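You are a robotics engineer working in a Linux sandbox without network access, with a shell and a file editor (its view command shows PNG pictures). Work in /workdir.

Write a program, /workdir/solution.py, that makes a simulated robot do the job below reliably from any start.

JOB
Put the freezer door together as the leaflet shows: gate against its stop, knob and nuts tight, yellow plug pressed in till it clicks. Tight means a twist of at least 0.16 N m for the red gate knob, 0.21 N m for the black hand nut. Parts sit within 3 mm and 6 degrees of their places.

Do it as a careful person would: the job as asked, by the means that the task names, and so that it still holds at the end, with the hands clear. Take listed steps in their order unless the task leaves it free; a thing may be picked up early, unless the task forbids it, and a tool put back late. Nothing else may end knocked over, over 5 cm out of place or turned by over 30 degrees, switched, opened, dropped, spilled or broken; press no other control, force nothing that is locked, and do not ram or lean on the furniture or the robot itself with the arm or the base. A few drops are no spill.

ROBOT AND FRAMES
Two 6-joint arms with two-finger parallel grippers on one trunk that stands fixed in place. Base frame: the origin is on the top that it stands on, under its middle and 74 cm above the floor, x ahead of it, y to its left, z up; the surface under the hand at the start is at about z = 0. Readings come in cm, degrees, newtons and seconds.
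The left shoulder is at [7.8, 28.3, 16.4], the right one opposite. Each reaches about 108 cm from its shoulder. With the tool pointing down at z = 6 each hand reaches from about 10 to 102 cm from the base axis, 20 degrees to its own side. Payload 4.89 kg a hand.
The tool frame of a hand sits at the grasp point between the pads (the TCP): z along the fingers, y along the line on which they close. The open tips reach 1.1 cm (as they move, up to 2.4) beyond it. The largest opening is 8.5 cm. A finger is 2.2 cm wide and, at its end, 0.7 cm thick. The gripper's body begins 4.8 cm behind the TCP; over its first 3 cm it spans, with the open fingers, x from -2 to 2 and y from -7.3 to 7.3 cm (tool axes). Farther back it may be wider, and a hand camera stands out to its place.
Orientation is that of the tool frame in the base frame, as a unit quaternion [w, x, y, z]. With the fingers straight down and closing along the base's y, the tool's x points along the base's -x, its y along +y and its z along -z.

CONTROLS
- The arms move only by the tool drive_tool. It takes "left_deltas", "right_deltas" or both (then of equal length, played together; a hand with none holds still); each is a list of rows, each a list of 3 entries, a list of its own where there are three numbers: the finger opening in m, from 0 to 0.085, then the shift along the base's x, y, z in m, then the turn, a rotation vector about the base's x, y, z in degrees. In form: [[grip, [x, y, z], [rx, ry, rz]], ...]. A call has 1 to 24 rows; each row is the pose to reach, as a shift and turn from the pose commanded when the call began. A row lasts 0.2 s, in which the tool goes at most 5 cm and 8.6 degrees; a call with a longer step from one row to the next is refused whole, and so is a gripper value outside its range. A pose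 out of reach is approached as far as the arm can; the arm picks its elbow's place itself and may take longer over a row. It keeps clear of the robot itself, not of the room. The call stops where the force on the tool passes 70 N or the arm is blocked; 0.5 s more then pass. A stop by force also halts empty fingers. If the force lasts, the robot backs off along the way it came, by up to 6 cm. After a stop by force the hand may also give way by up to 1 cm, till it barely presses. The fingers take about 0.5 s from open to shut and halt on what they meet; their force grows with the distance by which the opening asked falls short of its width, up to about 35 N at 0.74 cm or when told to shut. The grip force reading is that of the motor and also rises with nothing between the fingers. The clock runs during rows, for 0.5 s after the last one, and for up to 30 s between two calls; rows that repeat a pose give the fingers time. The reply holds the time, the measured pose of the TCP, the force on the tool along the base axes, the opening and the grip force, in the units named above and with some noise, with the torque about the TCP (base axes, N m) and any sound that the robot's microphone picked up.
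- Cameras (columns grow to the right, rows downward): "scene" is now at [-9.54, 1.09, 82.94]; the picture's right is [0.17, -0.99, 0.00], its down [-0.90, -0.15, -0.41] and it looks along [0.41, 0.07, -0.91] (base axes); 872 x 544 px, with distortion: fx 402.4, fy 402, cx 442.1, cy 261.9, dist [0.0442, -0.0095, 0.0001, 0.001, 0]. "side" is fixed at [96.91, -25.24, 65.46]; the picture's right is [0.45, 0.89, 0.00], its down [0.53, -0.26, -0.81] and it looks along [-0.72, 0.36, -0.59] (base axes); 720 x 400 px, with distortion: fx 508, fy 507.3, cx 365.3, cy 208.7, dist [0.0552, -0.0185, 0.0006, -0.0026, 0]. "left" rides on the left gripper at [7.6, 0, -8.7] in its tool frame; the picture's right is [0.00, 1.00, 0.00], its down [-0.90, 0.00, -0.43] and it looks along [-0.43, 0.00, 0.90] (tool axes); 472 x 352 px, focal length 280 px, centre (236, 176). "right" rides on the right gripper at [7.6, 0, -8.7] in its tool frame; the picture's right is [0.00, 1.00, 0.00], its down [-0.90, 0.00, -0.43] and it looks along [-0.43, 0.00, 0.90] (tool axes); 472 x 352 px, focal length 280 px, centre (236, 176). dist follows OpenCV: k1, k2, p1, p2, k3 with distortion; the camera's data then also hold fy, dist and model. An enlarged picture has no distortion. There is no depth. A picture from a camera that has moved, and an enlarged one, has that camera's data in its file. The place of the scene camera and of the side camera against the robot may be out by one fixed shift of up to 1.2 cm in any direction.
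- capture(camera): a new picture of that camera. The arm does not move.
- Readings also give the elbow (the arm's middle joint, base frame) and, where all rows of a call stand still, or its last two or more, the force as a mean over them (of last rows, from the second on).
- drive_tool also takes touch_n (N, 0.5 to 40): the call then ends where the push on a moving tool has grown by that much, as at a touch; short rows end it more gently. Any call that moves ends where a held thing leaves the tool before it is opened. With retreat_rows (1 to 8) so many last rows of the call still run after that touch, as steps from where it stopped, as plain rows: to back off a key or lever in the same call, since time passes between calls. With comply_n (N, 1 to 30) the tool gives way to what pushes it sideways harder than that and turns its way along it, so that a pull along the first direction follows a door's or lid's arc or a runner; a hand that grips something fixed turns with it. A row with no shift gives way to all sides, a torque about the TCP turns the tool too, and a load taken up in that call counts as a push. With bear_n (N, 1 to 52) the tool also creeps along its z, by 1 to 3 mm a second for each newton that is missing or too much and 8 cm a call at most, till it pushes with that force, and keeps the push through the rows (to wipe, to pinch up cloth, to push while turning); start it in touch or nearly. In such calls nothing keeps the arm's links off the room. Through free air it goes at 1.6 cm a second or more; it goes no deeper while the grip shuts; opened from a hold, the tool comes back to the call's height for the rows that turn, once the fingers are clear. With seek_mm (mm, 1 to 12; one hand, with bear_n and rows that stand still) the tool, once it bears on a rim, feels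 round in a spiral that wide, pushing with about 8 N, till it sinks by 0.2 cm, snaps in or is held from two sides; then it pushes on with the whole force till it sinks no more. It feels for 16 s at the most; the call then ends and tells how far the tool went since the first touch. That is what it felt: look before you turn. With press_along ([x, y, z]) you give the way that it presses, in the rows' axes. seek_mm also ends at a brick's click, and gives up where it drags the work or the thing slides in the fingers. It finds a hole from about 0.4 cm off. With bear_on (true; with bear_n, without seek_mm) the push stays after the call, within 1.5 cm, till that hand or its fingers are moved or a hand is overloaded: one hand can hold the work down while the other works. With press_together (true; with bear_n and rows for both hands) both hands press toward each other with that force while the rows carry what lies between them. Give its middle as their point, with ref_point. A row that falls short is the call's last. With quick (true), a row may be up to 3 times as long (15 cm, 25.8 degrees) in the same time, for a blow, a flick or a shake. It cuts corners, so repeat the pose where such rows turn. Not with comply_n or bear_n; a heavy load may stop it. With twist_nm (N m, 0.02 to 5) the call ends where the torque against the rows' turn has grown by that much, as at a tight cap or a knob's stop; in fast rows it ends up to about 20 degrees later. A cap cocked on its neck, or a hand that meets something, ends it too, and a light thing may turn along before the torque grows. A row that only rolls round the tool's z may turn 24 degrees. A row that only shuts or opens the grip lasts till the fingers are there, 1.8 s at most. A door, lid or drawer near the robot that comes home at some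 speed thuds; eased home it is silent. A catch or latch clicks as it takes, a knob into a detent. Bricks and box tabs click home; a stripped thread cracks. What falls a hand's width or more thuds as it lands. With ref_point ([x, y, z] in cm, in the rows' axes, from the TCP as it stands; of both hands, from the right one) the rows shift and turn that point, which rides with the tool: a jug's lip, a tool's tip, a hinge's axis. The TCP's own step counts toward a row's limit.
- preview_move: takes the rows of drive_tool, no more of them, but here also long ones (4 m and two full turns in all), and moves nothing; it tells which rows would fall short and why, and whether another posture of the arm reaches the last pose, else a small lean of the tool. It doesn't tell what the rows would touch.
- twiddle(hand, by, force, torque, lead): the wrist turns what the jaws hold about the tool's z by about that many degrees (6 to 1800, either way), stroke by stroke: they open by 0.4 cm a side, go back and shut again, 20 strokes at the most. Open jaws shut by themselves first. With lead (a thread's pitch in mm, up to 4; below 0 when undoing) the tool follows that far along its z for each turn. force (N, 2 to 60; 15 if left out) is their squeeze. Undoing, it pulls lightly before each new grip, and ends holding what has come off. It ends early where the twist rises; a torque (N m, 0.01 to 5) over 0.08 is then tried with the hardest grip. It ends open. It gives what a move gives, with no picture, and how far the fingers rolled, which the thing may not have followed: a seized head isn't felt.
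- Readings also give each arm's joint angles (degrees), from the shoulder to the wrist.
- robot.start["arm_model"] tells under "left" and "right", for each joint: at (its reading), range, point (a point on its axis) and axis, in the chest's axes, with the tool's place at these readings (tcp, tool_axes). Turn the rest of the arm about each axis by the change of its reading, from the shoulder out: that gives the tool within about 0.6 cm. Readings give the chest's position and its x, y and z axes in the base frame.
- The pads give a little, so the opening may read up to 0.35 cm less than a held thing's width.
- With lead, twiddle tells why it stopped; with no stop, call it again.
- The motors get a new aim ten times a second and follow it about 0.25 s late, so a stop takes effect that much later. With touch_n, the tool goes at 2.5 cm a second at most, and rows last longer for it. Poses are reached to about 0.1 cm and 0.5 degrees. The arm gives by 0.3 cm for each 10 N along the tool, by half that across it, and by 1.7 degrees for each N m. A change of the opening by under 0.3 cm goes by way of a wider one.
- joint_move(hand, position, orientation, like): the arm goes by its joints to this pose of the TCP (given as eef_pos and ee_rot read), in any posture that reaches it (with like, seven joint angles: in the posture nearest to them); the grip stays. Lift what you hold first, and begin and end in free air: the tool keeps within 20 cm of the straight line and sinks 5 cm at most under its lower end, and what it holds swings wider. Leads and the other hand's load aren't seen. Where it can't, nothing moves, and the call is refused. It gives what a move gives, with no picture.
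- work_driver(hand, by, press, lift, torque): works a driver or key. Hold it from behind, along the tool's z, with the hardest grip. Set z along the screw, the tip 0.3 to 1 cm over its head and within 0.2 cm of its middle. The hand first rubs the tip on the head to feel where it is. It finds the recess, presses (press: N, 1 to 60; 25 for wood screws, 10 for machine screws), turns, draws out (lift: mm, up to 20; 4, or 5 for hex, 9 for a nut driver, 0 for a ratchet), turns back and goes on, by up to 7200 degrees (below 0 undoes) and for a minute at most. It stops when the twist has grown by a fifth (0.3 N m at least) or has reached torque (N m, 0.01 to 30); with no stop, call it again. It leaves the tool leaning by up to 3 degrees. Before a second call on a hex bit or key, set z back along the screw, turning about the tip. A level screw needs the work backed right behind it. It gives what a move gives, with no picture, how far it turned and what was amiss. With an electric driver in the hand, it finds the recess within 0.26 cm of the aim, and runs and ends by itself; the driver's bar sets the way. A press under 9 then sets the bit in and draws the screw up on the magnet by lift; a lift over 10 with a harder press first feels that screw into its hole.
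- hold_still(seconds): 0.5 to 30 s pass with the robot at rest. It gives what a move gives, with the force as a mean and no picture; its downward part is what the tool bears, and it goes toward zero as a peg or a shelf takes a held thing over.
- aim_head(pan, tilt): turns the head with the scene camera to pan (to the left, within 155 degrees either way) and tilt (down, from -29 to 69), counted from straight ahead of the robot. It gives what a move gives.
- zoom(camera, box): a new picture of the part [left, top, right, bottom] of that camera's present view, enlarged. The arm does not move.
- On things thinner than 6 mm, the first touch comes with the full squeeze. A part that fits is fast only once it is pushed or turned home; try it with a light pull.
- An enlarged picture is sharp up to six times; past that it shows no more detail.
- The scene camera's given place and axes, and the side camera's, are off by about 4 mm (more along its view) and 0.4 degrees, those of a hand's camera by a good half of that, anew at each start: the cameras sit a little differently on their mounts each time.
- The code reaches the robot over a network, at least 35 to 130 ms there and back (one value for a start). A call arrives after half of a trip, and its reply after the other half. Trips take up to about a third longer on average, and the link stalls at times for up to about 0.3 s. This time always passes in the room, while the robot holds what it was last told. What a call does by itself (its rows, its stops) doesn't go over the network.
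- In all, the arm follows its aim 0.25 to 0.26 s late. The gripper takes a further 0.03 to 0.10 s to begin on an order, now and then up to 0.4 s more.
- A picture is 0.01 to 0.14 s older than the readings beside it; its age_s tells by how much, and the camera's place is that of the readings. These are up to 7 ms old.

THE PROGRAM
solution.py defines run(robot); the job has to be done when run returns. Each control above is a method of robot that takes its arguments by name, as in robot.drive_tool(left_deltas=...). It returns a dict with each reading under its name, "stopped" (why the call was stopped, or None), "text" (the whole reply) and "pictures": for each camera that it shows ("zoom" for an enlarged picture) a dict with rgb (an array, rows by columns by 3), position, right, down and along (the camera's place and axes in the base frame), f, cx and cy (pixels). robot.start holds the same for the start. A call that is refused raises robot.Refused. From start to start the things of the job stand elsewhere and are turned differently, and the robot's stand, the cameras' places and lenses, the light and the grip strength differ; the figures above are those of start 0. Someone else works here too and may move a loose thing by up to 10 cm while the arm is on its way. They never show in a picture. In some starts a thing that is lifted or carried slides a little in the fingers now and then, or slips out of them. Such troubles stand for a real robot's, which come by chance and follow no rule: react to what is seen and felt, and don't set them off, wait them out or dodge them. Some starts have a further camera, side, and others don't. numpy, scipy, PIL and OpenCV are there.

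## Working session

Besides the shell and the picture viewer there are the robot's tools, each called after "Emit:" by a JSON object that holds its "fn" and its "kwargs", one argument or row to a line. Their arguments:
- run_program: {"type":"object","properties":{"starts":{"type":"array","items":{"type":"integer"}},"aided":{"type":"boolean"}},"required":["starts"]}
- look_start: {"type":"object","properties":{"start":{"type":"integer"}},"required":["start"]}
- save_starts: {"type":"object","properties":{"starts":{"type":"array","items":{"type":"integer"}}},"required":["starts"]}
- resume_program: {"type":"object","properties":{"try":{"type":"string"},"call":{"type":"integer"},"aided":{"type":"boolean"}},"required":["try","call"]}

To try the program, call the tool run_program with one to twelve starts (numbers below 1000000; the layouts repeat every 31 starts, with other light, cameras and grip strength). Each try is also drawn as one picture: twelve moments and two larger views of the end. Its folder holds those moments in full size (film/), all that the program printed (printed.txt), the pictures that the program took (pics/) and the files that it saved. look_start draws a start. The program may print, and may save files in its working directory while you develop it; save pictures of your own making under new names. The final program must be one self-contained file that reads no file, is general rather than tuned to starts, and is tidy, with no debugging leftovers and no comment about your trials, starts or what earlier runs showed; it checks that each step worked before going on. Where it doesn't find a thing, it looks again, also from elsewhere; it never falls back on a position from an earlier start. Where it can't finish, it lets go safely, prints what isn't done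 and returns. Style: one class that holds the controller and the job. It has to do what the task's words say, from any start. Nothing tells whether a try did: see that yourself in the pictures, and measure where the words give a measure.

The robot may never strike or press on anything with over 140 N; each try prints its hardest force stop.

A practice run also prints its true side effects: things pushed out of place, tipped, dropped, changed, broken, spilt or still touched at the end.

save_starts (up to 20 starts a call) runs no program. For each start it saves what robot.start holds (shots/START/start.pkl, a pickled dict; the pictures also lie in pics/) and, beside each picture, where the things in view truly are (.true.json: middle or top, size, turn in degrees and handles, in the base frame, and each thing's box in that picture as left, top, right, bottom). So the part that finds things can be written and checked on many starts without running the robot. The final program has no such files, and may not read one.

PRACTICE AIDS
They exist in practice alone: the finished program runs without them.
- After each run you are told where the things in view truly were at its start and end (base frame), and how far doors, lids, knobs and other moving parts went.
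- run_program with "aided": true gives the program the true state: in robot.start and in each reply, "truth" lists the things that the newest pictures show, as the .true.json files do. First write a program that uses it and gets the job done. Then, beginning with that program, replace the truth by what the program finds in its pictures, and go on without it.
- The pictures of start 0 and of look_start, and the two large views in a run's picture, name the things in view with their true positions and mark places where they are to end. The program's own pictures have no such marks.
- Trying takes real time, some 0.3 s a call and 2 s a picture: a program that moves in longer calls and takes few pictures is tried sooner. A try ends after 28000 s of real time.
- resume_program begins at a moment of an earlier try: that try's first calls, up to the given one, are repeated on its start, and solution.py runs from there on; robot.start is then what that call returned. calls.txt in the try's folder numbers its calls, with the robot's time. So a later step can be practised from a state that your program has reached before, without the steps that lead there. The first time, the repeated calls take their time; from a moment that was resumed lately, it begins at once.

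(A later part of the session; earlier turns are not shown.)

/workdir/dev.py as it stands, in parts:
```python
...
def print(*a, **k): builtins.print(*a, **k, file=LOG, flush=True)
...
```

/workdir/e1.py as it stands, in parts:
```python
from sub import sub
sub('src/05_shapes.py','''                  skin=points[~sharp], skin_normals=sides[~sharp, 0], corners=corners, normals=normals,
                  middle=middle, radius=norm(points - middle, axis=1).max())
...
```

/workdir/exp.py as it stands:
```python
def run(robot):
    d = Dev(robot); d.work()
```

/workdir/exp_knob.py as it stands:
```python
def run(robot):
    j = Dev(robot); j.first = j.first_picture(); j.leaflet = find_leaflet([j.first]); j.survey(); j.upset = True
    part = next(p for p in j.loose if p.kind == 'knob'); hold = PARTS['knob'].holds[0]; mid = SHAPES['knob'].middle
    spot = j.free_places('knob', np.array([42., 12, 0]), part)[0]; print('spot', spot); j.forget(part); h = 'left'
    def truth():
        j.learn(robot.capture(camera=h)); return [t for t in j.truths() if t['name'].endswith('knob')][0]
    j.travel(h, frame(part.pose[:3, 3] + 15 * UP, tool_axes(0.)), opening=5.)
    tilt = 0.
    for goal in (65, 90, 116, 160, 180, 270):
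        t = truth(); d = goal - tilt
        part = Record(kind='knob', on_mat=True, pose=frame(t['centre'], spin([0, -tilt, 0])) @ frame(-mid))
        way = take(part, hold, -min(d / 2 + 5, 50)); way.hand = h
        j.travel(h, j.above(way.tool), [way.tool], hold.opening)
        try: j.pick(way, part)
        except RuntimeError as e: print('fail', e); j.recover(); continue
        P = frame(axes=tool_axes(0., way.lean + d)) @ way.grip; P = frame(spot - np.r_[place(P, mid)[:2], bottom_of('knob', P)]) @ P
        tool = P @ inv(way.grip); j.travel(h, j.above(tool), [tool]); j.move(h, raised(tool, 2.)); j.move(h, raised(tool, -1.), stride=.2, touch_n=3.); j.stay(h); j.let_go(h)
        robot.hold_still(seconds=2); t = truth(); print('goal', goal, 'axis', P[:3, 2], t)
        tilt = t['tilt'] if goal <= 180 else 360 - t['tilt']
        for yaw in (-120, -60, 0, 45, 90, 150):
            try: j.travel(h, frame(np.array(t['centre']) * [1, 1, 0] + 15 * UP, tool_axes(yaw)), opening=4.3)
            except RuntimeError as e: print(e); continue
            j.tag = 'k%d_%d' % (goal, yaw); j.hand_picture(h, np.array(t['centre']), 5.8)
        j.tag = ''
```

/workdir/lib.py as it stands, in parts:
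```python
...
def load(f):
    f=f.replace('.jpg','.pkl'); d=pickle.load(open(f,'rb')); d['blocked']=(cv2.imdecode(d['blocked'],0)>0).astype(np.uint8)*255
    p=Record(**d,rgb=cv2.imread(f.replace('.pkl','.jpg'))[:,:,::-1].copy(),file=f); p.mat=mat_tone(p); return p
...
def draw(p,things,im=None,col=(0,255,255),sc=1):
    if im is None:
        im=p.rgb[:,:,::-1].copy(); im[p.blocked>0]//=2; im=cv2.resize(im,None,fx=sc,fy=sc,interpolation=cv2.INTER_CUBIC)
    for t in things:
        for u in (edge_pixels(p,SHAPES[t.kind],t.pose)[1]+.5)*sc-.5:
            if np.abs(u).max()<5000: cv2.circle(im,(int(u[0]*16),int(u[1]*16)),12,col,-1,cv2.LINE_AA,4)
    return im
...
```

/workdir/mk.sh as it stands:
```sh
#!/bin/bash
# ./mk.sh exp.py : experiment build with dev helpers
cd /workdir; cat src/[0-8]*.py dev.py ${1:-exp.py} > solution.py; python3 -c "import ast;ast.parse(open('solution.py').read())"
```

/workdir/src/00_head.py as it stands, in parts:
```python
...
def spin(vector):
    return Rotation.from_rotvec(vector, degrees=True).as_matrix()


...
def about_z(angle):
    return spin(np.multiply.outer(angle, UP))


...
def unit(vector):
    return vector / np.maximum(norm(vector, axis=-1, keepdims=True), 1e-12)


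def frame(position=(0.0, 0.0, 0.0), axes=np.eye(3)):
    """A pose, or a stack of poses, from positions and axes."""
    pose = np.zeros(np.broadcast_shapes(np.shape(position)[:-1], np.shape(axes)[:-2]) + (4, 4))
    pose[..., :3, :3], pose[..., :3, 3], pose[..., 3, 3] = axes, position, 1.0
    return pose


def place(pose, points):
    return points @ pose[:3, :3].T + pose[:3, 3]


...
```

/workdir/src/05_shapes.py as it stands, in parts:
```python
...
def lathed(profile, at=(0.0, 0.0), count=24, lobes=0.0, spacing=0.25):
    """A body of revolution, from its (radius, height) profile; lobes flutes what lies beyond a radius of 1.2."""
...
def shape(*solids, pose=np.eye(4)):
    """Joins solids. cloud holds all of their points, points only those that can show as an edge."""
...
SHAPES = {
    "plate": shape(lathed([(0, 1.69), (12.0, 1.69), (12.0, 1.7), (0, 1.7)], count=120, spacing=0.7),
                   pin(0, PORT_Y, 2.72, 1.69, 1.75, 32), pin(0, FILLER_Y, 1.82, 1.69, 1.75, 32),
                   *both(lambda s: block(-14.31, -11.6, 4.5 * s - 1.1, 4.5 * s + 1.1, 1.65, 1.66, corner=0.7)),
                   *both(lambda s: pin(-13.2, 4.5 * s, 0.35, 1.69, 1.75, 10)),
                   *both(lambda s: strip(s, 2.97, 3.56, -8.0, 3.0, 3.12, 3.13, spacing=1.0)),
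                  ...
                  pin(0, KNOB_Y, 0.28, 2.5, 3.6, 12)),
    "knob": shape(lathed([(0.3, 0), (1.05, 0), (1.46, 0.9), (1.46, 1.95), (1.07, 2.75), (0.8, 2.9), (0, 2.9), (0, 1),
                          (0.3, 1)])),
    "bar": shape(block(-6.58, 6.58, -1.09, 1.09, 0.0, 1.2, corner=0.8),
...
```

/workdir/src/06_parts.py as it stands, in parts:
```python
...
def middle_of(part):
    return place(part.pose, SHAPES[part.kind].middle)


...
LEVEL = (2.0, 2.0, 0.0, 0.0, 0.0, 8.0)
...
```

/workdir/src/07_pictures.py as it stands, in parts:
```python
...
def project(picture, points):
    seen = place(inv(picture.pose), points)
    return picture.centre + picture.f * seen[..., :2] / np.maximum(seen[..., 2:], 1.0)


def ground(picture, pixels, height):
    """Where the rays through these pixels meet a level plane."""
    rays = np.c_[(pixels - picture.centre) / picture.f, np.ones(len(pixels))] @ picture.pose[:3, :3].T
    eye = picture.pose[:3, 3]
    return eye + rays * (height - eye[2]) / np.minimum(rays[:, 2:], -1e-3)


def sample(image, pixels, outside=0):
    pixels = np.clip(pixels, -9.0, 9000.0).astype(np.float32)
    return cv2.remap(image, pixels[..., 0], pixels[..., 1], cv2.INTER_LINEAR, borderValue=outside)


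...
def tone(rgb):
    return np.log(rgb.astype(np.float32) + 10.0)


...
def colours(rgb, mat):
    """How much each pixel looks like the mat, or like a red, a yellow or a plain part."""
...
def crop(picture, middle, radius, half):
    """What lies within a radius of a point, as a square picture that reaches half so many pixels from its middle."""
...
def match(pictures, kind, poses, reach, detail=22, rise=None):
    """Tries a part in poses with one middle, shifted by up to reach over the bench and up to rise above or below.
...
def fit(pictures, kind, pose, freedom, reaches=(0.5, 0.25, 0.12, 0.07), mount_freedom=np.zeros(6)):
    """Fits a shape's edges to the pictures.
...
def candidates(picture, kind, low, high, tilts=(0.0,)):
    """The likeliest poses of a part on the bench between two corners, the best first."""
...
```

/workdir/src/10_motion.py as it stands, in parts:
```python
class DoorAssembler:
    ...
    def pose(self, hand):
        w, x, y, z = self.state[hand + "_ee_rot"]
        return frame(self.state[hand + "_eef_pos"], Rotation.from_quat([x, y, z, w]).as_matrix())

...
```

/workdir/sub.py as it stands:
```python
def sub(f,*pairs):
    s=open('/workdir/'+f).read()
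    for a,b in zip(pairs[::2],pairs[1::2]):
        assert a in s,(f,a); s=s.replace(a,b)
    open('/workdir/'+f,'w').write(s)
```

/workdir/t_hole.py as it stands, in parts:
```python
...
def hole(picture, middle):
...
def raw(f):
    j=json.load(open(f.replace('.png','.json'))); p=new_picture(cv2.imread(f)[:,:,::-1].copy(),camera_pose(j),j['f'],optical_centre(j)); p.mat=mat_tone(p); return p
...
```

```bash
cd /workdir && cat src/10_motion* src/20_plan* exp_drop.py lib.py rep.sh
```

```text
class DoorAssembler:
    """The controller for both arms, and the job. A step that goes wrong raises RuntimeError and is tried again."""

    def __init__(self, robot):
        self.robot = robot
        self.state = robot.start
        self.opening = {hand: 8.5 for hand in HANDS}
        self.mounts = {hand: HAND_CAMERA for hand in HANDS}
        self.scene_shift = np.eye(4)                  # the correction to the scene camera's place
        self.ends = np.array([-OWN_ROOM, OWN_ROOM])   # the bench's ends along y
        self.first = None                             # the scene picture from before the arms moved
        self.leaflet = None
        self.plate = None
        self.loose = []                               # the parts that lie about
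        self.fitted = []                              # those on the door, with poses in the plate's frame
        self.load = None                              # the grip on the part in the hand
        self.mistaken = []                            # guesses at parts that have come to nothing
        self.balked = []                              # tool poses that have failed in this step
        self.unsure = []                              # steps that the last look could not confirm
        self.entered = False                          # this step's part is in its seat
        self.repeated = False                         # this step has failed its check before
        self.upset = False                            # a part may have tipped over or strayed
        self.heard = ""                               # the sounds since the part was brought to its seat

    def trace(self, *things):
        pass

    # ------------------------------------------------------------------ readings and moves

    def call(self, control, **arguments):
        """Uses a control, keeps its readings, and checks that a held part is still there."""
        try:
            reply = getattr(self.robot, control)(**arguments)
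        except self.robot.Refused as refusal:
            raise RuntimeError(f"{control} was refused: {refusal}") from refusal
        if "left_eef_pos" in reply:
            self.state = reply
            self.heard += reply["text"].partition("heard")[2].partition("\n")[0]
            self.check_load()
        return reply

    def check_load(self):
        load = self.load
        if load is not None and load.width - self.width(load.hand) > min(0.6, 0.5 * load.width):
            self.trace("dropped", load)
            self.load, self.upset = None, True
            raise RuntimeError(f"the {load.kind} slipped out of the fingers")

    def carries(self, hand):
        return self.load is not None and self.load.hand == hand

    def pose(self, hand):
        w, x, y, z = self.state[hand + "_ee_rot"]
        return frame(self.state[hand + "_eef_pos"], Rotation.from_quat([x, y, z, w]).as_matrix())

    def width(self, hand):
        return self.state[hand + "_gripper_width"]

    def force(self, hand):
        return np.array(self.state[hand + "_force"])

    def rows(self, hand, poses):
        """The rows that take a tool through these poses."""
        here, rows, last = self.pose(hand), [], np.zeros(3)
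        for pose in poses:
            turn = rotvec(pose[:3, :3] @ here[:3, :3].T)
            if norm(turn - last) > 180.0:
                turn = turn - 360.0 * unit(turn)
            rows.append([self.opening[hand] / 100, ((pose - here)[:3, 3] / 100).tolist(), turn.tolist()])
            last = turn
        return rows

    def follow(self, hand, poses, hold=0, **options):
        """Drives through the poses, and tells why the tool stopped early if it did."""
        for first in range(0, len(poses), 20):
            rows = self.rows(hand, poses[first:first + 20])
            if first + 20 >= len(poses):
                rows += rows[-1:] * hold
            reply = self.call("drive_tool", **{hand + "_deltas": rows}, **options)
            if reply["stopped"]:
                return reply["stopped"]
            if "short by" in reply["text"]:
                self.balk(hand, poses[-1], f"the {hand} arm falls short")
        return None

    def move(self, hand, pose, stride=4.0, hold=0, **options):
        """Moves the tool in a straight line."""
        here = self.pose(hand)
        way, turn = (pose - here)[:3, 3], rotvec(pose[:3, :3] @ here[:3, :3].T)
        count = int(np.ceil(max(norm(way) / stride, norm(turn) / 7.5, 1.0)))
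        share = np.linspace(0, 1, count + 1)[1:, None]
        return self.follow(hand, frame(here[:3, 3] + share * way, spin(share * turn) @ here[:3, :3]), hold, **options)

    def home_in(self, hand, pose, **options):
        """Moves the tool through free air, and once more if it has not landed well."""
        for _ in range(3):
            if self.move(hand, pose, hold=1, **options):
                raise RuntimeError(f"the {hand} hand met something on its way")
            if distance(self.pose(hand), pose) < 0.1 and angle_between(self.pose(hand), pose) < 0.6:
                return

    def balk(self, hand, pose, reason):
        """Gives up a pose of the tool, so that the next try takes another."""
        self.balked.append(Record(hand=hand, pose=pose))
        raise RuntimeError(reason)

    def shift(self, hand, offset, **options):
        return self.move(hand, frame(offset) @ self.pose(hand), **options)

    def stay(self, hand, rows=3, **options):
        row = [self.opening[hand] / 100, [0.0, 0.0, 0.0], [0.0, 0.0, 0.0]]
        return self.call("drive_tool", **{hand + "_deltas": [row] * rows}, **options)

    def grip(self, hand, opening):
        self.opening[hand] = float(np.clip(opening, 0.0, 8.5))
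        self.stay(hand, 2)

    def in_reach(self, hand, poses):
        """Asks the robot whether it can take the tool through these poses."""
        keep = np.unique(np.linspace(len(poses) - 1, 0, min(len(poses), 20)).round().astype(int))
        try:
            reply = self.call("preview_move", **{hand + "_deltas": self.rows(hand, poses[keep])})
        except RuntimeError:
            return False
        return "fall short" not in reply["text"]

    def present(self, hand):
        """An arm's present posture."""
        return postures_of(hand, self.pose(hand)[None])[0]

    def drive(self, hand, postures):
        """Takes the arm through free air to the first of these postures to which there is a way."""
        for posture in postures:
            for route in islice(self.routes(hand, self.present(hand), posture), 6):
                poses = tool_poses(hand, route)
                if self.in_reach(hand, poses):
                    if self.follow(hand, poses, hold=1):
                        raise RuntimeError(f"the {hand} arm was stopped on its way")
                    return
        self.balk(hand, tool_poses(hand, postures[:1])[0], f"the {hand} arm has no clear way")

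    def park(self, hand):
        """Takes an arm out of the way."""
        rests = self.rests(hand)
        rests = rests[self.clearance(hand, rests, self.present(OTHER[hand])) > 0.0]
        if len(rests) and np.abs(rests[0] - self.present(hand)).max() > 3.0:
            self.drive(hand, rests[:4])

    def give_way(self, hand, rests):
        """Takes an idle arm to the best of these postures, after the other has drawn back if it has to."""
        if np.abs(rests[0] - self.present(hand)).max() > 0.1:
            if next(self.routes(hand, self.present(hand), rests[0]), None) is None:
                self.park(OTHER[hand])
            self.drive(hand, rests[:4])

    def travel(self, hand, pose, onward=(), opening=None):
        """Takes the tool to a pose, after the other arm has made way for it and for the poses that are to follow."""
        postures = postures_of(hand, np.array([pose, *onward]))
        rests = self.making_way(hand, postures)
        if not len(rests):
            self.balk(hand, pose, f"the {hand} arm has no room there")
        self.give_way(OTHER[hand], rests)
        if opening is not None:
            self.opening[hand] = opening
        self.drive(hand, postures[:1])

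    # ------------------------------------------------------------------ room for the arms

    def leaflet_gap(self, spheres):
        """The least gap to the leaflet and to its stand behind it."""
        board = place(inv(self.leaflet @ frame(axes=spin([0.0, -LEAFLET_SLOPE, 0.0]))), spheres[..., :3])
        along, across, off = np.moveaxis(board, -1, 0)
        beyond = np.stack([along - LEAFLET_LENGTH, np.abs(across) - LEAFLET_HALF_WIDTH, off], -1)
        return (norm(np.maximum(beyond, 0.0), axis=-1) - spheres[..., 3]).min(1)

    def spheres(self, hand, postures):
        """The spheres that cover an arm and what it holds."""
        overhang = (0.0, 0.0)
        if self.carries(hand):
            along = place(self.load.grip, SHAPES[self.load.kind].cloud)[:, 0]
            overhang = (along.min(), along.max())
        return arm_spheres(hand, np.atleast_2d(postures), overhang=overhang)

    def margins(self, hand, postures, other=None, floor=-9.0):
        """For each posture, the room that is left toward each kind of obstacle; below zero there is too little.

        other is the other arm's posture, and floor the height that the hand must keep.
        """
        arm, reachable = self.spheres(hand, postures)
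        whole, tool = joined(arm), joined(arm, ("hand", "fingers"))
        trunk, swinging = joined(arm, ("shoulder", "upper arm")), whole[:, 5:]
        foot = gap(arm["fingers"], np.array([[[BASE_X, -BASE_Y * SIDE[hand], 0.0, 7.5]]])) - 4.6
        gaps = [gap(tool, trunk) - 3.0,
                gap(arm["wrist"], trunk) - 4.0,
                gap(arm["load"], trunk) - 0.5,
                gap(tool[:, 6:], arm["forearm"]) - 3.0,
                np.maximum(foot, 0.25 + 0.1 * foot),
                gap(whole, mast_spheres(self.state["head pan, tilt"][0])) - 0.8,
                self.leaflet_gap(whole) - LEAFLET_ROOM,
                (self.ends[1] - swinging[..., 1] - swinging[..., 3]).min(1) - WALL_ROOM,
                (swinging[..., 1] - swinging[..., 3] - self.ends[0]).min(1) - WALL_ROOM,
                (arm["hand"][..., 2] - arm["hand"][..., 3]).min(1) - 1.2,
                (tool[..., 2] - tool[..., 3] - 5.0 * (tool[..., 0] > 56.0)).min(1) - floor,
                np.where(reachable, 99.0, -99.0)]
        if other is not None:
            gaps.append(gap(whole, joined(self.spheres(OTHER[hand], other)[0])) - 2.4)
        return np.stack(gaps, 1)

    def clearance(self, hand, postures, other=None):
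        return self.margins(hand, postures, other).min(1)

    def routes(self, hand, first, last):
        """Yields clear ways from one posture to another: straight if it can be, else by way of others."""
        other = self.present(OTHER[hand])
        floor = FREE_HEIGHT + (self.load.hold.tip if self.load is not None else 0.0)
        least = np.minimum(self.margins(hand, [first, last], other, floor) - 0.05, 0.0)

        def extend(tree, posture, needed):
            for path in tree[:1] + sorted(tree[1:], key=lambda path: norm(path[-1] - posture))[:2]:
                steps = between(hand, path[-1], posture)
                if (self.margins(hand, steps, other, floor) >= needed).all():
                    tree.append(np.vstack([path, steps]))
                    return tree[-1]
            return None

        straight = extend([first[None]], last, least.min(0))
        if straight is not None:
            yield straight[1:]
        trees, random = ([first[None]], [last[None]]), np.random.default_rng(len(self.balked))
        for spread in np.linspace(0.2, 2.5, 700):
            share = random.choice([0.0, 1.0, random.random()], 6)
            via = first + share * (last - first) + spread * random.normal(size=6) * [16, 12, 10, 20, 0, 0]
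            if self.margins(hand, via, other, floor).min() > 0.2:
                head, tail = (extend(tree, via, needed) for tree, needed in zip(trees, least))
                if head is not None and tail is not None:
                    yield np.vstack([head[1:], tail[-2::-1]])

    def rests(self, hand):
        """Postures in which an arm can wait, upright unless it holds a part, the most usual first."""
        headings = np.arange(-160.0, 161.0, 10.0)
        stances = [(42, 44), (36, 50), (50, 44)] if self.carries(hand) else [(28, 92), (38, 84), (16, 96), (45, 62)]
        options = np.array([[heading, *stance, 0.0, 0.0, 0.0] for heading, stance in product(headings, stances)])
        clear = (self.clearance(hand, options) > 0.3).reshape(len(headings), -1)
        stretch = np.cumsum(~clear.any(1))
        here = np.argmin(np.abs(headings - self.present(hand)[0]) + 999.0 * ~clear.any(1))
        unusual = np.abs(headings + 60.0 * SIDE[hand])[:, None] + 12.0 * np.arange(len(stances))
        keep = (clear & (stretch == stretch[here])[:, None]).ravel()
        return options[keep][np.argsort(unusual.ravel()[keep])]

    def making_way(self, hand, postures):
        """Postures of the other arm that leave room for all of these, the present one first if it will do."""
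        swing = self.leaflet_gap(self.spheres(hand, np.linspace(self.present(hand), postures[0], 16))[0]["shoulder"])
        if self.clearance(hand, postures).min() < 0.0 or swing.min() < min(LEAFLET_ROOM, swing[0] - 0.05):
            return []
        options = np.vstack([self.present(OTHER[hand]), self.rests(OTHER[hand])])
        working = joined(self.spheres(hand, postures)[0]).reshape(1, -1, 4)
        room = gap(joined(self.spheres(OTHER[hand], options)[0]), working) - 2.4
        order = np.argsort(0.04 * np.arange(len(room)) - np.minimum(room, 3.0))
        return options[order][room[order] > 0.0]
class Drop(Dev):
    """forces drops (dev only)"""
    plan_ = None
    def line_up(self, step):
        if self.plan_ is None:
            self.rng = np.random.default_rng(int(abs(self.robot.start['left_eef_pos'][0] * 1000) + abs(self.plate[0, 3]) // 1 + SEED))
            self.plan_ = {STEPS[i].name for i in self.rng.permutation(11)[:NDROP]}; print('DROP plan', self.plan_)
        if step.name in self.plan_:
            self.plan_.discard(step.name); h = self.load.hand; tool = self.seating(step, self.load, -0.9); u = self.rng.random()
            if tool is not None:
                at = (tool @ self.load.grip)[:3, 3]
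                if u < .2: off = self.rng.normal(size=3) * [.2, .2, 0]
                else: off = (self.plate[:3, 3] - at) * [1, 1, 0] + about_z(self.rng.uniform(0, 360))[:, 0] * 15 * np.sqrt(self.rng.random())
                self.travel(h, self.above(frame(off) @ tool)); p = place(inv(self.plate), self.held().pose[:3, 3])
                self.robot.drive_tool(**{h + '_deltas': [[min(self.width(h) + 2.5, 8.5) / 100, [0, 0, 0], [0, 0, 0]]] * 3})
                r = self.robot.hold_still(seconds=1.5)
                r = self.robot.capture(camera=h); self.learn(r); self.learn(self.robot.capture(camera='scene'))
                print('DROP', step.name, 'from', p, 'to', [(place(inv(self.plate), np.array(t['centre'])).round(1), t['tilt']) for t in self.truths() if t['name'].endswith(step.kind)])
                self.stay(h, 5)
        return super().line_up(step)
SEED, NDROP = 0, 4
def run(robot):
    Drop(robot).work()
import glob,pickle,time,sys,json
exec(''.join(open(f).read() for f in sorted(glob.glob('/workdir/src/[0-8]*.py'))))
np.set_printoptions(precision=2, suppress=True, linewidth=170)
def true_pose(t):
    k=t['name'].split()[-1]; c=np.array([*t['centre'][:2],0.])
    if k=='plate': return k,frame(c+about_z(t['yaw'])@[1.2,0,0],about_z(t['yaw']))
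    if k=='leaflet': a=t['yaw']+90; return k,frame(c-9.65*about_z(a)[:,0],about_z(a))
    return k,frame(c,about_z(t['yaw']))
def offline(s):
    from truth import truth
    st=pickle.load(open(f'/workdir/shots/{s}/start.pkl','rb')); j=DoorAssembler(Record(start=st))
    j.leaflet=None
    for t in truth(s):
        k,P=true_pose(t)
        if k=='plate': j.plate=P
        elif k=='leaflet': j.leaflet=P
        elif k!='carton': j.loose.append(Record(kind=k,pose=P,on_mat=True))
    if j.leaflet is None: j.leaflet=find_leaflet([j.first_picture()])
    return j
def load(f):
    f=f.replace('.jpg','.pkl'); d=pickle.load(open(f,'rb')); d['blocked']=(cv2.imdecode(d['blocked'],0)>0).astype(np.uint8)*255
    p=Record(**d,rgb=cv2.imread(f.replace('.pkl','.jpg'))[:,:,::-1].copy(),file=f); p.mat=mat_tone(p); return p
def ortho(p,x=(-45,95),y=(-100,100),res=.25,z=0,grid=10):
    X,Y=np.meshgrid(np.arange(x[1],x[0],-res),np.arange(y[1],y[0],-res),indexing='ij'); q=project(p,np.stack([X,Y,z+0*X],2)).astype(np.float32)
    rgb=p.rgb.copy(); rgb[p.blocked>0]//=2
    o=cv2.remap(rgb,q[...,0],q[...,1],cv2.INTER_LINEAR)[:,:,::-1].copy()
    if grid: o[(np.abs(wrap(X,grid))<res*1.1)&(np.abs(wrap(Y,grid))<res*1.1)]=(0,255,255)
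    return o
def draw(p,things,im=None,col=(0,255,255),sc=1):
    if im is None:
        im=p.rgb[:,:,::-1].copy(); im[p.blocked>0]//=2; im=cv2.resize(im,None,fx=sc,fy=sc,interpolation=cv2.INTER_CUBIC)
    for t in things:
        for u in (edge_pixels(p,SHAPES[t.kind],t.pose)[1]+.5)*sc-.5:
            if np.abs(u).max()<5000: cv2.circle(im,(int(u[0]*16),int(u[1]*16)),12,col,-1,cv2.LINE_AA,4)
    return im
def perr(kind,A,B):
    per=PARTS[kind].period; return (A-B)[:2,3],(wrap(yaw_of(A)-yaw_of(B),per) if per else 0.)
#!/bin/bash
# ./rep.sh NNN : short report of a batch
cd /workdir; for d in runs/$1_*; do echo "== $d"; grep -E "TROUBLE|BALK|dropped|doubt|noted|Stopped|Not |assembled|Error|survey|DROP" $d/log.txt | cut -c1-${2:-190}; echo "   touches $(grep -c touched $d/log.txt) seeks $(grep -c sought $d/log.txt) multi $(grep -cE 'seated.* [34] s' $d/log.txt) $(grep inspect $d/log.txt | tail -1 | grep -o 't[0-9]* real.*')"; done
```

```bash
cd /workdir && sed -i 's/way.hand = h$/way.hand = h; way.direct = False/' exp_knob.py && grep -n "way.direct" exp_knob.py && ./mk.sh exp_knob.py && ./py lint.py; cat py
```

```text
12:        way = take(part, hold, -min(d / 2 + 5, 50)); way.hand = h; way.direct = False
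{'trace', 'scene_picture', '__init__', 'survey', 'hand_picture', 'take_hold', 'call', 'balk', 'assemble', 'pick'}
DoorAssembler clash set() undefined set()
Dev clash set() undefined set()
{'load', 'loose', 'plate', 'leaflet'}
unknown set() unused {'run'}
#!/bin/bash
cd /workdir; export OMP_NUM_THREADS=1 PYTHONPATH=/workdir:$PYTHONPATH; exec python3 "$@"
```

Emit:
{"fn": "run_program", "kwargs": {
  "starts": [4],
  "aided": true
}}

```text
start 4: the program crashed; ended at 181 s after 152 calls; force stops 0; side effects: none; picture: runs/039_start4/film.png
truly, at the start (base frame, cm): round steel door plate middle [24.4, 2.1, 4.0], turned 179.0 degrees; red port seal middle [43.5, 18.6, 0.8], turned -100.0 degrees; white slide gate middle [21.2, 40.8, 1.8], turned 63.0 degrees; pressure bar middle [24.4, -33.2, 0.6], turned 6.0 degrees; gate spring middle [11.4, -13.0, 1.0], turned -143.0 degrees; gate spring middle [44.7, 0.1, 1.0], turned 42.0 degrees; steel chute middle [42.3, 36.7, 2.5], turned -149.0 degrees; steel filler neck middle [45.2, -20.3, 2.4], turned -42.0 degrees; black hand nut middle [14.8, -24.9, 0.9], turned -172.0 degrees; black hand nut middle [23.2, -23.4, 0.9], turned -96.0 degrees; red gate knob middle [20.0, 21.4, 1.5], turned -123.0 degrees; yellow filler plug middle [28.4, -16.0, 1.4], turned 68.0 degrees; door leaflet middle [62.3, 4.7, 13.3], turned -95.0 degrees
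truly, at the end (base frame, cm): round steel door plate middle [24.4, 2.1, 4.0], turned 179.0 degrees; red port seal middle [43.5, 18.6, 0.8], turned -100.0 degrees; white slide gate middle [21.2, 40.8, 1.8], turned 63.0 degrees; pressure bar middle [24.4, -33.2, 0.6], turned 6.0 degrees; gate spring middle [11.4, -13.0, 1.0], turned -143.0 degrees; gate spring middle [44.7, 0.1, 1.0], turned 42.0 degrees; steel chute middle [42.3, 36.7, 2.5], turned -149.0 degrees; steel filler neck middle [45.2, -20.3, 2.4], turned -42.0 degrees; black hand nut middle [14.8, -24.9, 0.9], turned -172.0 degrees; black hand nut middle [23.2, -23.4, 0.9], turned -96.0 degrees; red gate knob middle [42.5, 12.5, 1.4], turned -84.0 degrees; yellow filler plug middle [28.4, -16.0, 1.4], turned 68.0 degrees; door leaflet middle [62.3, 4.7, 13.3], turned -95.0 degrees
Traceback (most recent call last):
  File "solution.py", line 2043, in run
    j.travel(h, j.above(way.tool), [way.tool], hold.opening)
    ~~~~~~~~^^^^^^^^^^^^^^^^^^^^^^^^^^^^^^^^^^^^^^^^^^^^^^^^
  File "solution.py", line 1061, in travel
    self.balk(hand, pose, f"the {hand} arm has no room there")
    ~~~~~~~~~^^^^^^^^^^^^^^^^^^^^^^^^^^^^^^^^^^^^^^^^^^^^^^^^^
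  File "solution.py", line 2017, in balk
    print('   BALK', reason, pose[:3, 3], 'at', self.pose(hand)[:3, 3], self.force(hand), re.sub(r'(left_|right_|chest|head pan|time_s).*\n?', '', self.state['text'])[:200]); super().balk(hand, pose, reason)
                                                                                                                                                                               ~~~~~~~~~~~~^^^^^^^^^^^^^^^^^^^^
  File "solution.py", line 1005, in balk
    raise RuntimeError(reason)
RuntimeError: the left arm has no room there
```

```bash
cd /workdir && cat runs/039_start4/log.txt | cut -c1-260; ls runs/039_start4
```

```text
  25 calib   a0.86 [ 0.04 -0.05  0.17]
  39 calib   a0.84 [-0.18 -0.08 -0.7 ]
survey ends [-62.  70.] shift [-0.36 -0.34] [] [] []
spot [42. 12.  0.]
  43 PICK knob left lean-38 w2.9 tilt0 shift
  50 gripped a0.90 [-0.01  0.01 -0.01] g29 err[ 0. -0. -0.] yaw0 tilt0
goal 65 axis [-0.91  0.    0.42] {'name': 'red gate knob', 'centre': [41.4, 12.1, 1.5], 'size': [2.9, 2.9, 2.9], 'yaw': -91.0, 'tilt': 90, 'foot_top_z': [-0.5, 3.4]}
   BALK the left arm has no room there [41.4 12.1 15. ] at [41.46 12.01 14.92] [-0.4  0.7  0.1] left joints allow a turn about the tool's z of: [280.0, -60.0]

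the left arm has no room there
  78 PICK knob left lean-5 w2.9 tilt90 shift
  85 gripped a0.53 [-0.09  0.   -0.01] g30 err[0.   0.05 0.  ] yaw0 tilt91
goal 90 axis [-1. -0.  0.] {'name': 'red gate knob', 'centre': [41.9, 12.2, 1.4], 'size': [2.9, 2.9, 2.9], 'yaw': -90.0, 'tilt': 90, 'foot_top_z': [-0.5, 3.4]}
   BALK the left arm has no room there [41.9 12.2 15. ] at [41.92 12.15 14.95] [1.  0.7 0.2] left joints allow a turn about the tool's z of: [280.0, -60.0]

the left arm has no room there
 111 PICK knob left lean-18 w2.9 tilt90 shift
 118 gripped a0.53 [-0.11 -0.01 -0.04] g30 err[ 0.    0.01 -0.  ] yaw0 tilt91
goal 116 axis [-0.9   0.   -0.44] {'name': 'red gate knob', 'centre': [42.5, 12.5, 1.4], 'size': [2.9, 2.9, 2.9], 'yaw': -84.0, 'tilt': 90, 'foot_top_z': [-0.2, 3.1]}
   BALK the left arm has no room there [42.5 12.5 15. ] at [42.44 12.49 15.04] [ 0.8  0.2 -0.5] left joints allow a turn about the tool's z of: [280.0, -60.0]

the left arm has no room there
   BALK the left arm has no room there [43.31 12.5  15.  ] at [42.44 12.49 15.04] [ 0.8  0.2 -0.5] left joints allow a turn about the tool's z of: [280.0, -60.0]

calls.txt
film
film.png
log.txt
p001_scene_.jpg
p001_scene_.pkl
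p002_left_.jpg
p002_left_.pkl
p003_left_.jpg
p003_left_.pkl
p004_left_.jpg
p004_left_.pkl
p005_left_.jpg
p005_left_.pkl
p006_right_.jpg
p006_right_.pkl
p007_right_.jpg
p007_right_.pkl
p008_right_.jpg
p008_right_.pkl
p009_right_.jpg
p009_right_.pkl
p010_left_.jpg
p010_left_.pkl
p011_left_k65_-120.jpg
p011_left_k65_-120.pkl
p012_left_k65_-60.jpg
p012_left_k65_-60.pkl
p013_left_k65_0.jpg
p013_left_k65_0.pkl
p014_left_k65_45.jpg
p014_left_k65_45.pkl
p015_left_k65_90.jpg
p015_left_k65_90.pkl
p016_left_.jpg
p016_left_.pkl
p017_left_k90_-120.jpg
p017_left_k90_-120.pkl
p018_left_k90_-60.jpg
p018_left_k90_-60.pkl
p019_left_k90_0.jpg
p019_left_k90_0.pkl
p020_left_k90_45.jpg
p020_left_k90_45.pkl
p021_left_k90_90.jpg
p021_left_k90_90.pkl
p022_left_.jpg
p022_left_.pkl
p023_left_k116_-120.jpg
p023_left_k116_-120.pkl
p024_left_k116_-60.jpg
p024_left_k116_-60.pkl
p025_left_k116_0.jpg
p025_left_k116_0.pkl
p026_left_k116_45.jpg
p026_left_k116_45.pkl
p027_left_k116_90.jpg
p027_left_k116_90.pkl
pics
printed.txt
solution.py
```

```bash
cd /workdir && cat > t_k2.py <<'E'
from lib import *
from t_hole import hole
ims=[]
for f in sorted(glob.glob(sys.argv[1]+'/p*_k*.pkl')):
    p=load(f); T=[t for t in p.truth if t['name'].endswith('knob')][0]; c=np.array(T['centre'])
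    o=[]; G={}
    for tilt in (0,90,160,180):
        g=candidates(p,'knob',c[:2]-4,c[:2]+4,(tilt,))[0]; G[tilt]=g; o.append('%d: %.2f/%.2f'%(tilt,g.score/(.9 if tilt else 1),fit([p],'knob',g.pose,LEVEL,(.15,.07)).agree))
    h=hole(p,c)
    print(p.tag,T['tilt'],T['yaw'],*o,'axis',G[90].pose[:3,2],'hole %.2f'%h[0],h[1],h[2])
    ims.append(cv2.resize(h[3].rgb[:,:,::-1].copy(),(200,200)))
while len(ims)%5: ims.append(0*ims[0])
cv2.imwrite('pics/x.png',np.vstack([np.hstack(ims[i:i+5]) for i in range(0,len(ims),5)]))
E
./py t_k2.py runs/039_start4
```

```text
k65_-120 90 -91.0 0: 0.59/0.48 90: 0.60/0.68 160: 0.45/0.43 180: 0.39/0.45 axis [ 1.   -0.04  0.  ] hole 0.05 15 [ 0.22  0.07 -0.97]
k65_-60 90 -91.0 0: 0.51/0.50 90: 0.72/0.66 160: 0.49/0.45 180: 0.32/0.36 axis [-1.   -0.03  0.  ] hole 0.03 16 [ 0.3  -0.18 -0.94]
k65_0 90 -91.0 0: 0.65/0.62 90: 0.64/0.63 160: 0.42/0.52 180: 0.43/0.45 axis [-1.    0.01  0.  ] hole 0.03 13 [ 0.35  0.22 -0.91]
k65_45 90 -91.0 0: 0.52/0.41 90: 0.70/0.69 160: 0.55/0.50 180: 0.32/0.36 axis [-1.    0.01  0.  ] hole 0.03 11 [ 0.41  0.34 -0.85]
k65_90 90 -91.0 0: 0.56/0.46 90: 0.73/0.80 160: 0.45/0.38 180: 0.38/0.38 axis [ 1.   -0.01  0.  ] hole 0.02 14 [ 0.28 -0.26 -0.92]
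k90_-120 90 -90.0 0: 0.61/0.57 90: 0.60/0.72 160: 0.43/0.50 180: 0.39/0.36 axis [ 1.   -0.06  0.  ] hole 0.05 31 [ 0.09 -0.14 -0.99]
k90_-60 90 -90.0 0: 0.50/0.55 90: 0.71/0.70 160: 0.47/0.42 180: 0.34/0.38 axis [-0.99 -0.12  0.  ] hole 0.03 14 [ 0.28 -0.03 -0.96]
k90_0 90 -90.0 0: 0.62/0.55 90: 0.66/0.63 160: 0.41/0.50 180: 0.36/0.43 axis [-1.    0.02  0.  ] hole 0.04 12 [ 0.3   0.2  -0.93]
k90_45 90 -90.0 0: 0.54/0.57 90: 0.74/0.74 160: 0.53/0.47 180: 0.35/0.38 axis [-1.    0.03  0.  ] hole 0.03 10 [ 0.42  0.41 -0.81]
k90_90 90 -90.0 0: 0.54/0.50 90: 0.76/0.68 160: 0.45/0.48 180: 0.34/0.33 axis [-1.  0.  0.] hole 0.02 19 [ 0.05  0.29 -0.96]
k116_-120 90 -84.0 0: 0.54/0.52 90: 0.60/0.72 160: 0.53/0.57 180: 0.37/0.40 axis [1.   0.06 0.  ] hole 0.04 42 [ 0.1  -0.15 -0.98]
k116_-60 90 -84.0 0: 0.54/0.50 90: 0.70/0.71 160: 0.41/0.45 180: 0.31/0.38 axis [1.  0.1 0. ] hole 0.02 46 [ 0.3  -0.35 -0.89]
k116_0 90 -84.0 0: 0.63/0.55 90: 0.64/0.63 160: 0.43/0.44 180: 0.40/0.41 axis [-1.  -0.1  0. ] hole 0.05 9 [ 0.27  0.22 -0.94]
k116_45 90 -84.0 0: 0.54/0.39 90: 0.69/0.70 160: 0.56/0.52 180: 0.32/0.32 axis [-1.   -0.09  0.  ] hole 0.03 28 [ 0.27  0.42 -0.87]
k116_90 90 -84.0 0: 0.57/0.48 90: 0.73/0.79 160: 0.45/0.39 180: 0.33/0.32 axis [1.   0.09 0.  ] hole 0.02 20 [ 0.27  0.3  -0.91]
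```

View /workdir/pics/x.png

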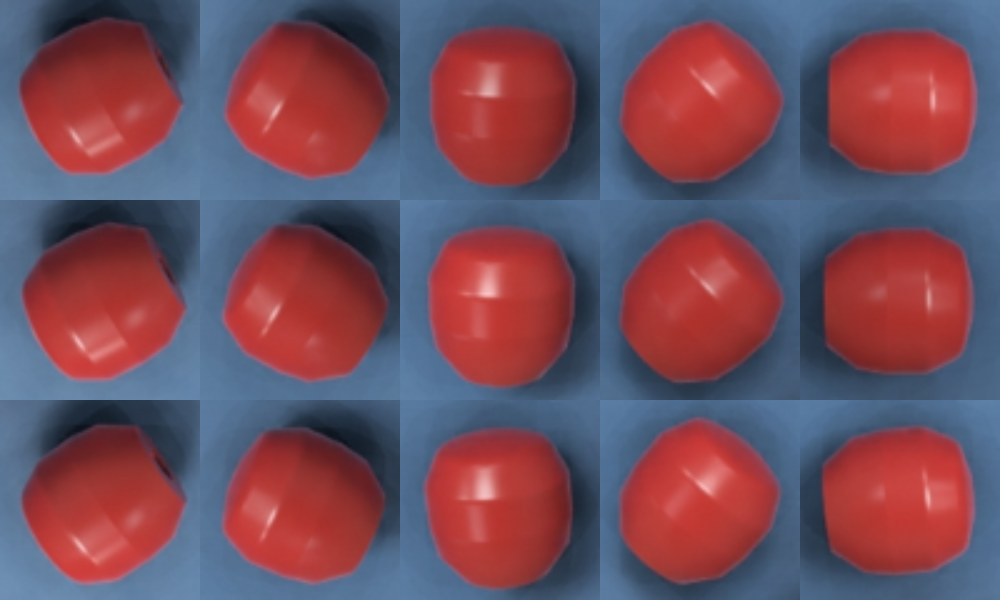

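```bash
cd /workdir && cat > t_k3.py <<'E'
from lib import *
ims=[]
for f in sorted(glob.glob('runs/039_start4/p*_k*_90.pkl')):
    p=load(f); T=[t for t in p.truth if t['name'].endswith('knob')][0]; c=np.array(T['centre'])
    a=about_z(T['yaw']+90)@[-1,0,0]; P=frame([*c[:2],1.45],about_z(T['yaw']+90)@spin([0,-90,0]))@frame(-SHAPES['knob'].middle)
    P=fit([p],'knob',P,LEVEL,(.3,.15,.07)).pose; a=P[:3,2]; m=place(P,SHAPES['knob'].middle)
    s=unit(np.cross(a,m-p.pose[:3,3]))
    Z,R=np.meshgrid(np.arange(-.5,3.5,.01),np.arange(-2,2,.01))
    pts=P[:3,3]+Z[...,None]*a+R[...,None]*s
    im=sample(p.rgb,project(p,pts)); red=colours(im,p.mat)['red']
    t=tone(im); d=t[...,0]-t[...,2]; lo,hi=np.median(d[:20]),np.median(d[180:220,150:250]); lin=im[...,0].astype(float)-im[...,2]; lo,hi=np.median(lin[:20]),np.percentile(lin[100:300,100:300],20); mask=lin>(lo+hi)/2
    print(p.tag,np.degrees(np.arctan2(a[1],a[0])),[(round(z,2),round(mask[:,int((z+.5)*100)].sum()/200,2)) for z in (-.1,-.05,0,.05,.1,.2,.4,.6,.8,.9,1.,1.2,1.5,1.8,1.9,2.,2.1,2.2,2.4,2.6,2.7,2.75,2.8,2.85,2.9,2.95,3.)])
    im=im[:,:,::-1].copy()
    for r,z in [(0.3, 0), (1.05, 0), (1.46, 0.9), (1.46, 1.95), (1.07, 2.75), (0.8, 2.9), (0, 2.9)]:
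        for sg in (1,-1): cv2.circle(im,(int((z+.5)*100),int(200+sg*r*100)),2,(0,255,255),-1)
    ims.append(im)
cv2.imwrite('pics/x.png',np.hstack(ims))
E
./py t_k3.py | sed 's/np.float64//g'
```

```text
k65_90 179.2723047090428 [(-0.1, (0.0)), (-0.05, (0.39)), (0, (0.82)), (0.05, (0.9)), (0.1, (0.94)), (0.2, (1.02)), (0.4, (1.16)), (0.6, (1.3)), (0.8, (1.36)), (0.9, (1.37)), (1.0, (1.39)), (1.2, (1.42)), (1.5, (1.42)), (1.8, (1.42)), (1.9, (1.42)), (2.0, (1.4)), (2.1, (1.38)), (2.2, (1.32)), (2.4, (1.23)), (2.6, (1.11)), (2.7, (1.0)), (2.75, (0.9)), (2.8, (0.72)), (2.85, (0.52)), (2.9, (0.17)), (2.95, (0.0)), (3.0, (0.0))]
k90_90 179.97856334727493 [(-0.1, (0.0)), (-0.05, (0.57)), (0, (0.84)), (0.05, (0.9)), (0.1, (0.94)), (0.2, (1.01)), (0.4, (1.16)), (0.6, (1.31)), (0.8, (1.36)), (0.9, (1.38)), (1.0, (1.39)), (1.2, (1.42)), (1.5, (1.43)), (1.8, (1.42)), (1.9, (1.42)), (2.0, (1.4)), (2.1, (1.38)), (2.2, (1.32)), (2.4, (1.23)), (2.6, (1.12)), (2.7, (1.0)), (2.75, (0.9)), (2.8, (0.72)), (2.85, (0.5)), (2.9, (0.15)), (2.95, (0.0)), (3.0, (0.0))]
k116_90 -174.8274564816453 [(-0.1, (0.12)), (-0.05, (0.72)), (0, (0.85)), (0.05, (0.9)), (0.1, (0.94)), (0.2, (1.01)), (0.4, (1.17)), (0.6, (1.32)), (0.8, (1.36)), (0.9, (1.38)), (1.0, (1.39)), (1.2, (1.42)), (1.5, (1.42)), (1.8, (1.42)), (1.9, (1.42)), (2.0, (1.4)), (2.1, (1.37)), (2.2, (1.32)), (2.4, (1.22)), (2.6, (1.1)), (2.7, (1.0)), (2.75, (0.86)), (2.8, (0.68)), (2.85, (0.48)), (2.9, (0.0)), (2.95, (0.0)), (3.0, (0.0))]
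```

View /workdir/pics/x.png

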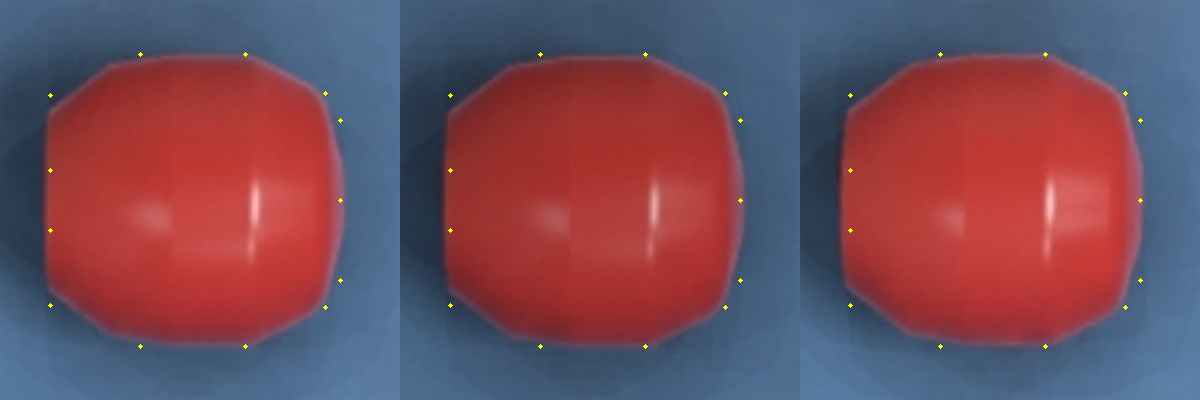

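```bash
cd /workdir && cp -r src old/src_c8a && cat sub.py && ./py - <<'E'
from sub import sub
sub('src/05_shapes.py','''lathed([(0.3, 0), (1.05, 0), (1.46, 0.9), (1.46, 1.95), (1.07, 2.75), (0.8, 2.9), (0, 2.9), (0, 1),
                          (0.3, 1)])),''','''lathed([(0.3, 0), (0.88, 0), (1.36, 0.62), (1.46, 1.2), (1.46, 2.0), (1.08, 2.7), (0.4, 2.88),
                          (0, 2.9), (0, 1), (0.3, 1)])),''')
E
./py t_k2.py runs/039_start4; ./py t_hole.py | head -7
```

```text
def sub(f,*pairs):
    s=open('/workdir/'+f).read()
    for a,b in zip(pairs[::2],pairs[1::2]):
        assert a in s,(f,a); s=s.replace(a,b)
    open('/workdir/'+f,'w').write(s)
k65_-120 90 -91.0 0: 0.57/0.50 90: 0.77/0.73 160: 0.53/0.53 180: 0.43/0.50 axis [ 0.99 -0.14  0.  ] hole 0.05 15 [ 0.22  0.07 -0.97]
k65_-60 90 -91.0 0: 0.49/0.62 90: 0.90/1.00 160: 0.55/0.57 180: 0.31/0.30 axis [-1.    0.01  0.  ] hole 0.03 16 [ 0.3  -0.18 -0.94]
k65_0 90 -91.0 0: 0.56/0.53 90: 0.88/1.00 160: 0.56/0.57 180: 0.48/0.45 axis [-1.    0.01  0.  ] hole 0.03 13 [ 0.35  0.22 -0.91]
k65_45 90 -91.0 0: 0.49/0.50 90: 0.89/1.00 160: 0.60/0.64 180: 0.33/0.41 axis [-1. -0.  0.] hole 0.03 11 [ 0.41  0.34 -0.85]
k65_90 90 -91.0 0: 0.54/0.48 90: 0.88/1.00 160: 0.53/0.49 180: 0.33/0.30 axis [-1. -0.  0.] hole 0.02 14 [ 0.28 -0.26 -0.92]
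k90_-120 90 -90.0 0: 0.56/0.53 90: 0.76/0.81 160: 0.54/0.52 180: 0.42/0.48 axis [-1.  0.  0.] hole 0.05 31 [ 0.09 -0.14 -0.99]
k90_-60 90 -90.0 0: 0.54/0.55 90: 0.89/0.98 160: 0.40/0.45 180: 0.28/0.42 axis [-1.    0.01  0.  ] hole 0.03 14 [ 0.28 -0.03 -0.96]
k90_0 90 -90.0 0: 0.57/0.48 90: 0.90/1.00 160: 0.55/0.58 180: 0.44/0.48 axis [-1.   -0.01  0.  ] hole 0.04 12 [ 0.3   0.2  -0.93]
k90_45 90 -90.0 0: 0.48/0.48 90: 0.91/1.00 160: 0.61/0.57 180: 0.34/0.54 axis [-1. -0.  0.] hole 0.03 10 [ 0.42  0.41 -0.81]
k90_90 90 -90.0 0: 0.53/0.43 90: 0.89/1.00 160: 0.51/0.40 180: 0.33/0.39 axis [-1.   -0.01  0.  ] hole 0.02 19 [ 0.05  0.29 -0.96]
k116_-120 90 -84.0 0: 0.53/0.45 90: 0.73/0.71 160: 0.52/0.57 180: 0.39/0.48 axis [0.97 0.24 0.  ] hole 0.04 42 [ 0.1  -0.15 -0.98]
k116_-60 90 -84.0 0: 0.51/0.58 90: 0.86/0.96 160: 0.46/0.47 180: 0.29/0.49 axis [-1.   -0.09  0.  ] hole 0.02 46 [ 0.3  -0.35 -0.89]
k116_0 90 -84.0 0: 0.57/0.52 90: 0.88/1.00 160: 0.56/0.59 180: 0.49/0.58 axis [-0.99 -0.1   0.  ] hole 0.05 9 [ 0.27  0.22 -0.94]
k116_45 90 -84.0 0: 0.48/0.48 90: 0.90/1.00 160: 0.61/0.63 180: 0.32/0.30 axis [-0.99 -0.11  0.  ] hole 0.03 28 [ 0.27  0.42 -0.87]
k116_90 90 -84.0 0: 0.50/0.43 90: 0.89/1.00 160: 0.45/0.50 180: 0.31/0.32 axis [-0.99 -0.11  0.  ] hole 0.02 20 [ 0.27  0.3  -0.91]
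146 0: 0.88/1.00 65: 0.57/0.40 90: 0.66/0.67 116: 0.61/0.57 165: 0.53/0.43 180: 0.54/0.53 0.03 6 [ 0.02  0.68 -0.73] tilt137
176 0: 0.66/0.67 65: 0.80/0.71 90: 0.77/0.67 116: 0.50/0.61 165: 0.79/0.80 180: 0.53/0.59 1.75 56 [ 0.23 -0.31 -0.92] tilt157
370 0: 0.66/0.78 65: 0.82/0.85 90: 0.73/0.72 116: 0.54/0.42 165: 0.78/0.86 180: 0.55/0.63 1.69 58 [ 0.32 -0.25 -0.91] tilt156
561 0: 0.65/0.77 65: 0.83/0.82 90: 0.76/0.67 116: 0.49/0.53 165: 0.79/0.86 180: 0.52/0.61 1.72 56 [ 0.39 -0.16 -0.91] tilt155
747 0: 0.69/0.77 65: 0.85/0.83 90: 0.76/0.71 116: 0.45/0.47 165: 0.80/0.86 180: 0.54/0.61 1.72 56 [ 0.39 -0.16 -0.91] tilt155
926 0: 0.67/0.72 65: 0.81/0.80 90: 0.75/0.66 116: 0.50/0.46 165: 0.81/0.85 180: 0.53/0.63 1.75 62 [ 0.42 -0.11 -0.9 ] tilt154
107
```

```bash
cd /workdir && cat > t_k4.py <<'E'
from lib import *
from t_hole import raw, hole
ims=[]
def show(p,g):
    v=crop(p,middle_of(g),2.0,150); v.blocked[:]=0; ims.append(draw(v,[g]))
for n in (176,370,561,747,926):
    p=raw('runs/037_start47/pics/%03d_zoom.png'%n); m=ground(p,np.array([p.rgb.shape[1::-1]])/2,1.45)[0]
    o=[];G={}
    for tilt in (145,150,155,160,165,170):
        g=candidates(p,'knob',m[:2]-9,m[:2]+9,(tilt,))[0]; G[tilt]=g; o.append('%d: %.2f/%.2f'%(tilt,g.score/(.9 if tilt else 1),fit([p],'knob',g.pose,LEVEL,(.15,.07)).agree))
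    print(n,*o,G[160].pose[:3,2]); show(p,G[160])
for f in sorted(glob.glob('runs/039_start4/p*_k*_-120.pkl')):
    p=load(f); T=[t for t in p.truth if t['name'].endswith('knob')][0]; c=np.array(T['centre'])
    P=frame([*c[:2],1.45],about_z(T['yaw']+90)@spin([0,-90,0]))@frame(-SHAPES['knob'].middle)
    r=fit([p],'knob',P,LEVEL,(.3,.15,.07)); print(r.agree,match([p],'knob',[r.pose],0.,36).score); show(p,r)
while len(ims)%5: ims.append(0*ims[0])
cv2.imwrite('pics/x.png',np.vstack([np.hstack(ims[i:i+5]) for i in range(0,len(ims),5)]))
E
./py t_k4.py
```

```text
176 145: 0.66/0.63 150: 0.63/0.65 155: 0.75/0.79 160: 0.88/0.95 165: 0.79/0.80 170: 0.65/0.70 [ 0.18 -0.29 -0.94]
370 145: 0.57/0.61 150: 0.64/0.60 155: 0.74/0.80 160: 0.86/0.95 165: 0.78/0.86 170: 0.64/0.68 [ 0.24 -0.24 -0.94]
561 145: 0.62/0.57 150: 0.67/0.56 155: 0.76/0.77 160: 0.87/0.94 165: 0.79/0.86 170: 0.61/0.68 [ 0.29 -0.17 -0.94]
747 145: 0.66/0.64 150: 0.68/0.62 155: 0.76/0.76 160: 0.85/0.93 165: 0.80/0.86 170: 0.63/0.70 [ 0.28 -0.19 -0.94]
926 145: 0.46/0.52 150: 0.65/0.61 155: 0.79/0.79 160: 0.86/0.95 165: 0.81/0.85 170: 0.61/0.69 [ 0.32 -0.12 -0.94]
0.7875 0.7854335904121399
0.8125 0.7601961493492126
0.9 0.7815678119659424
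```

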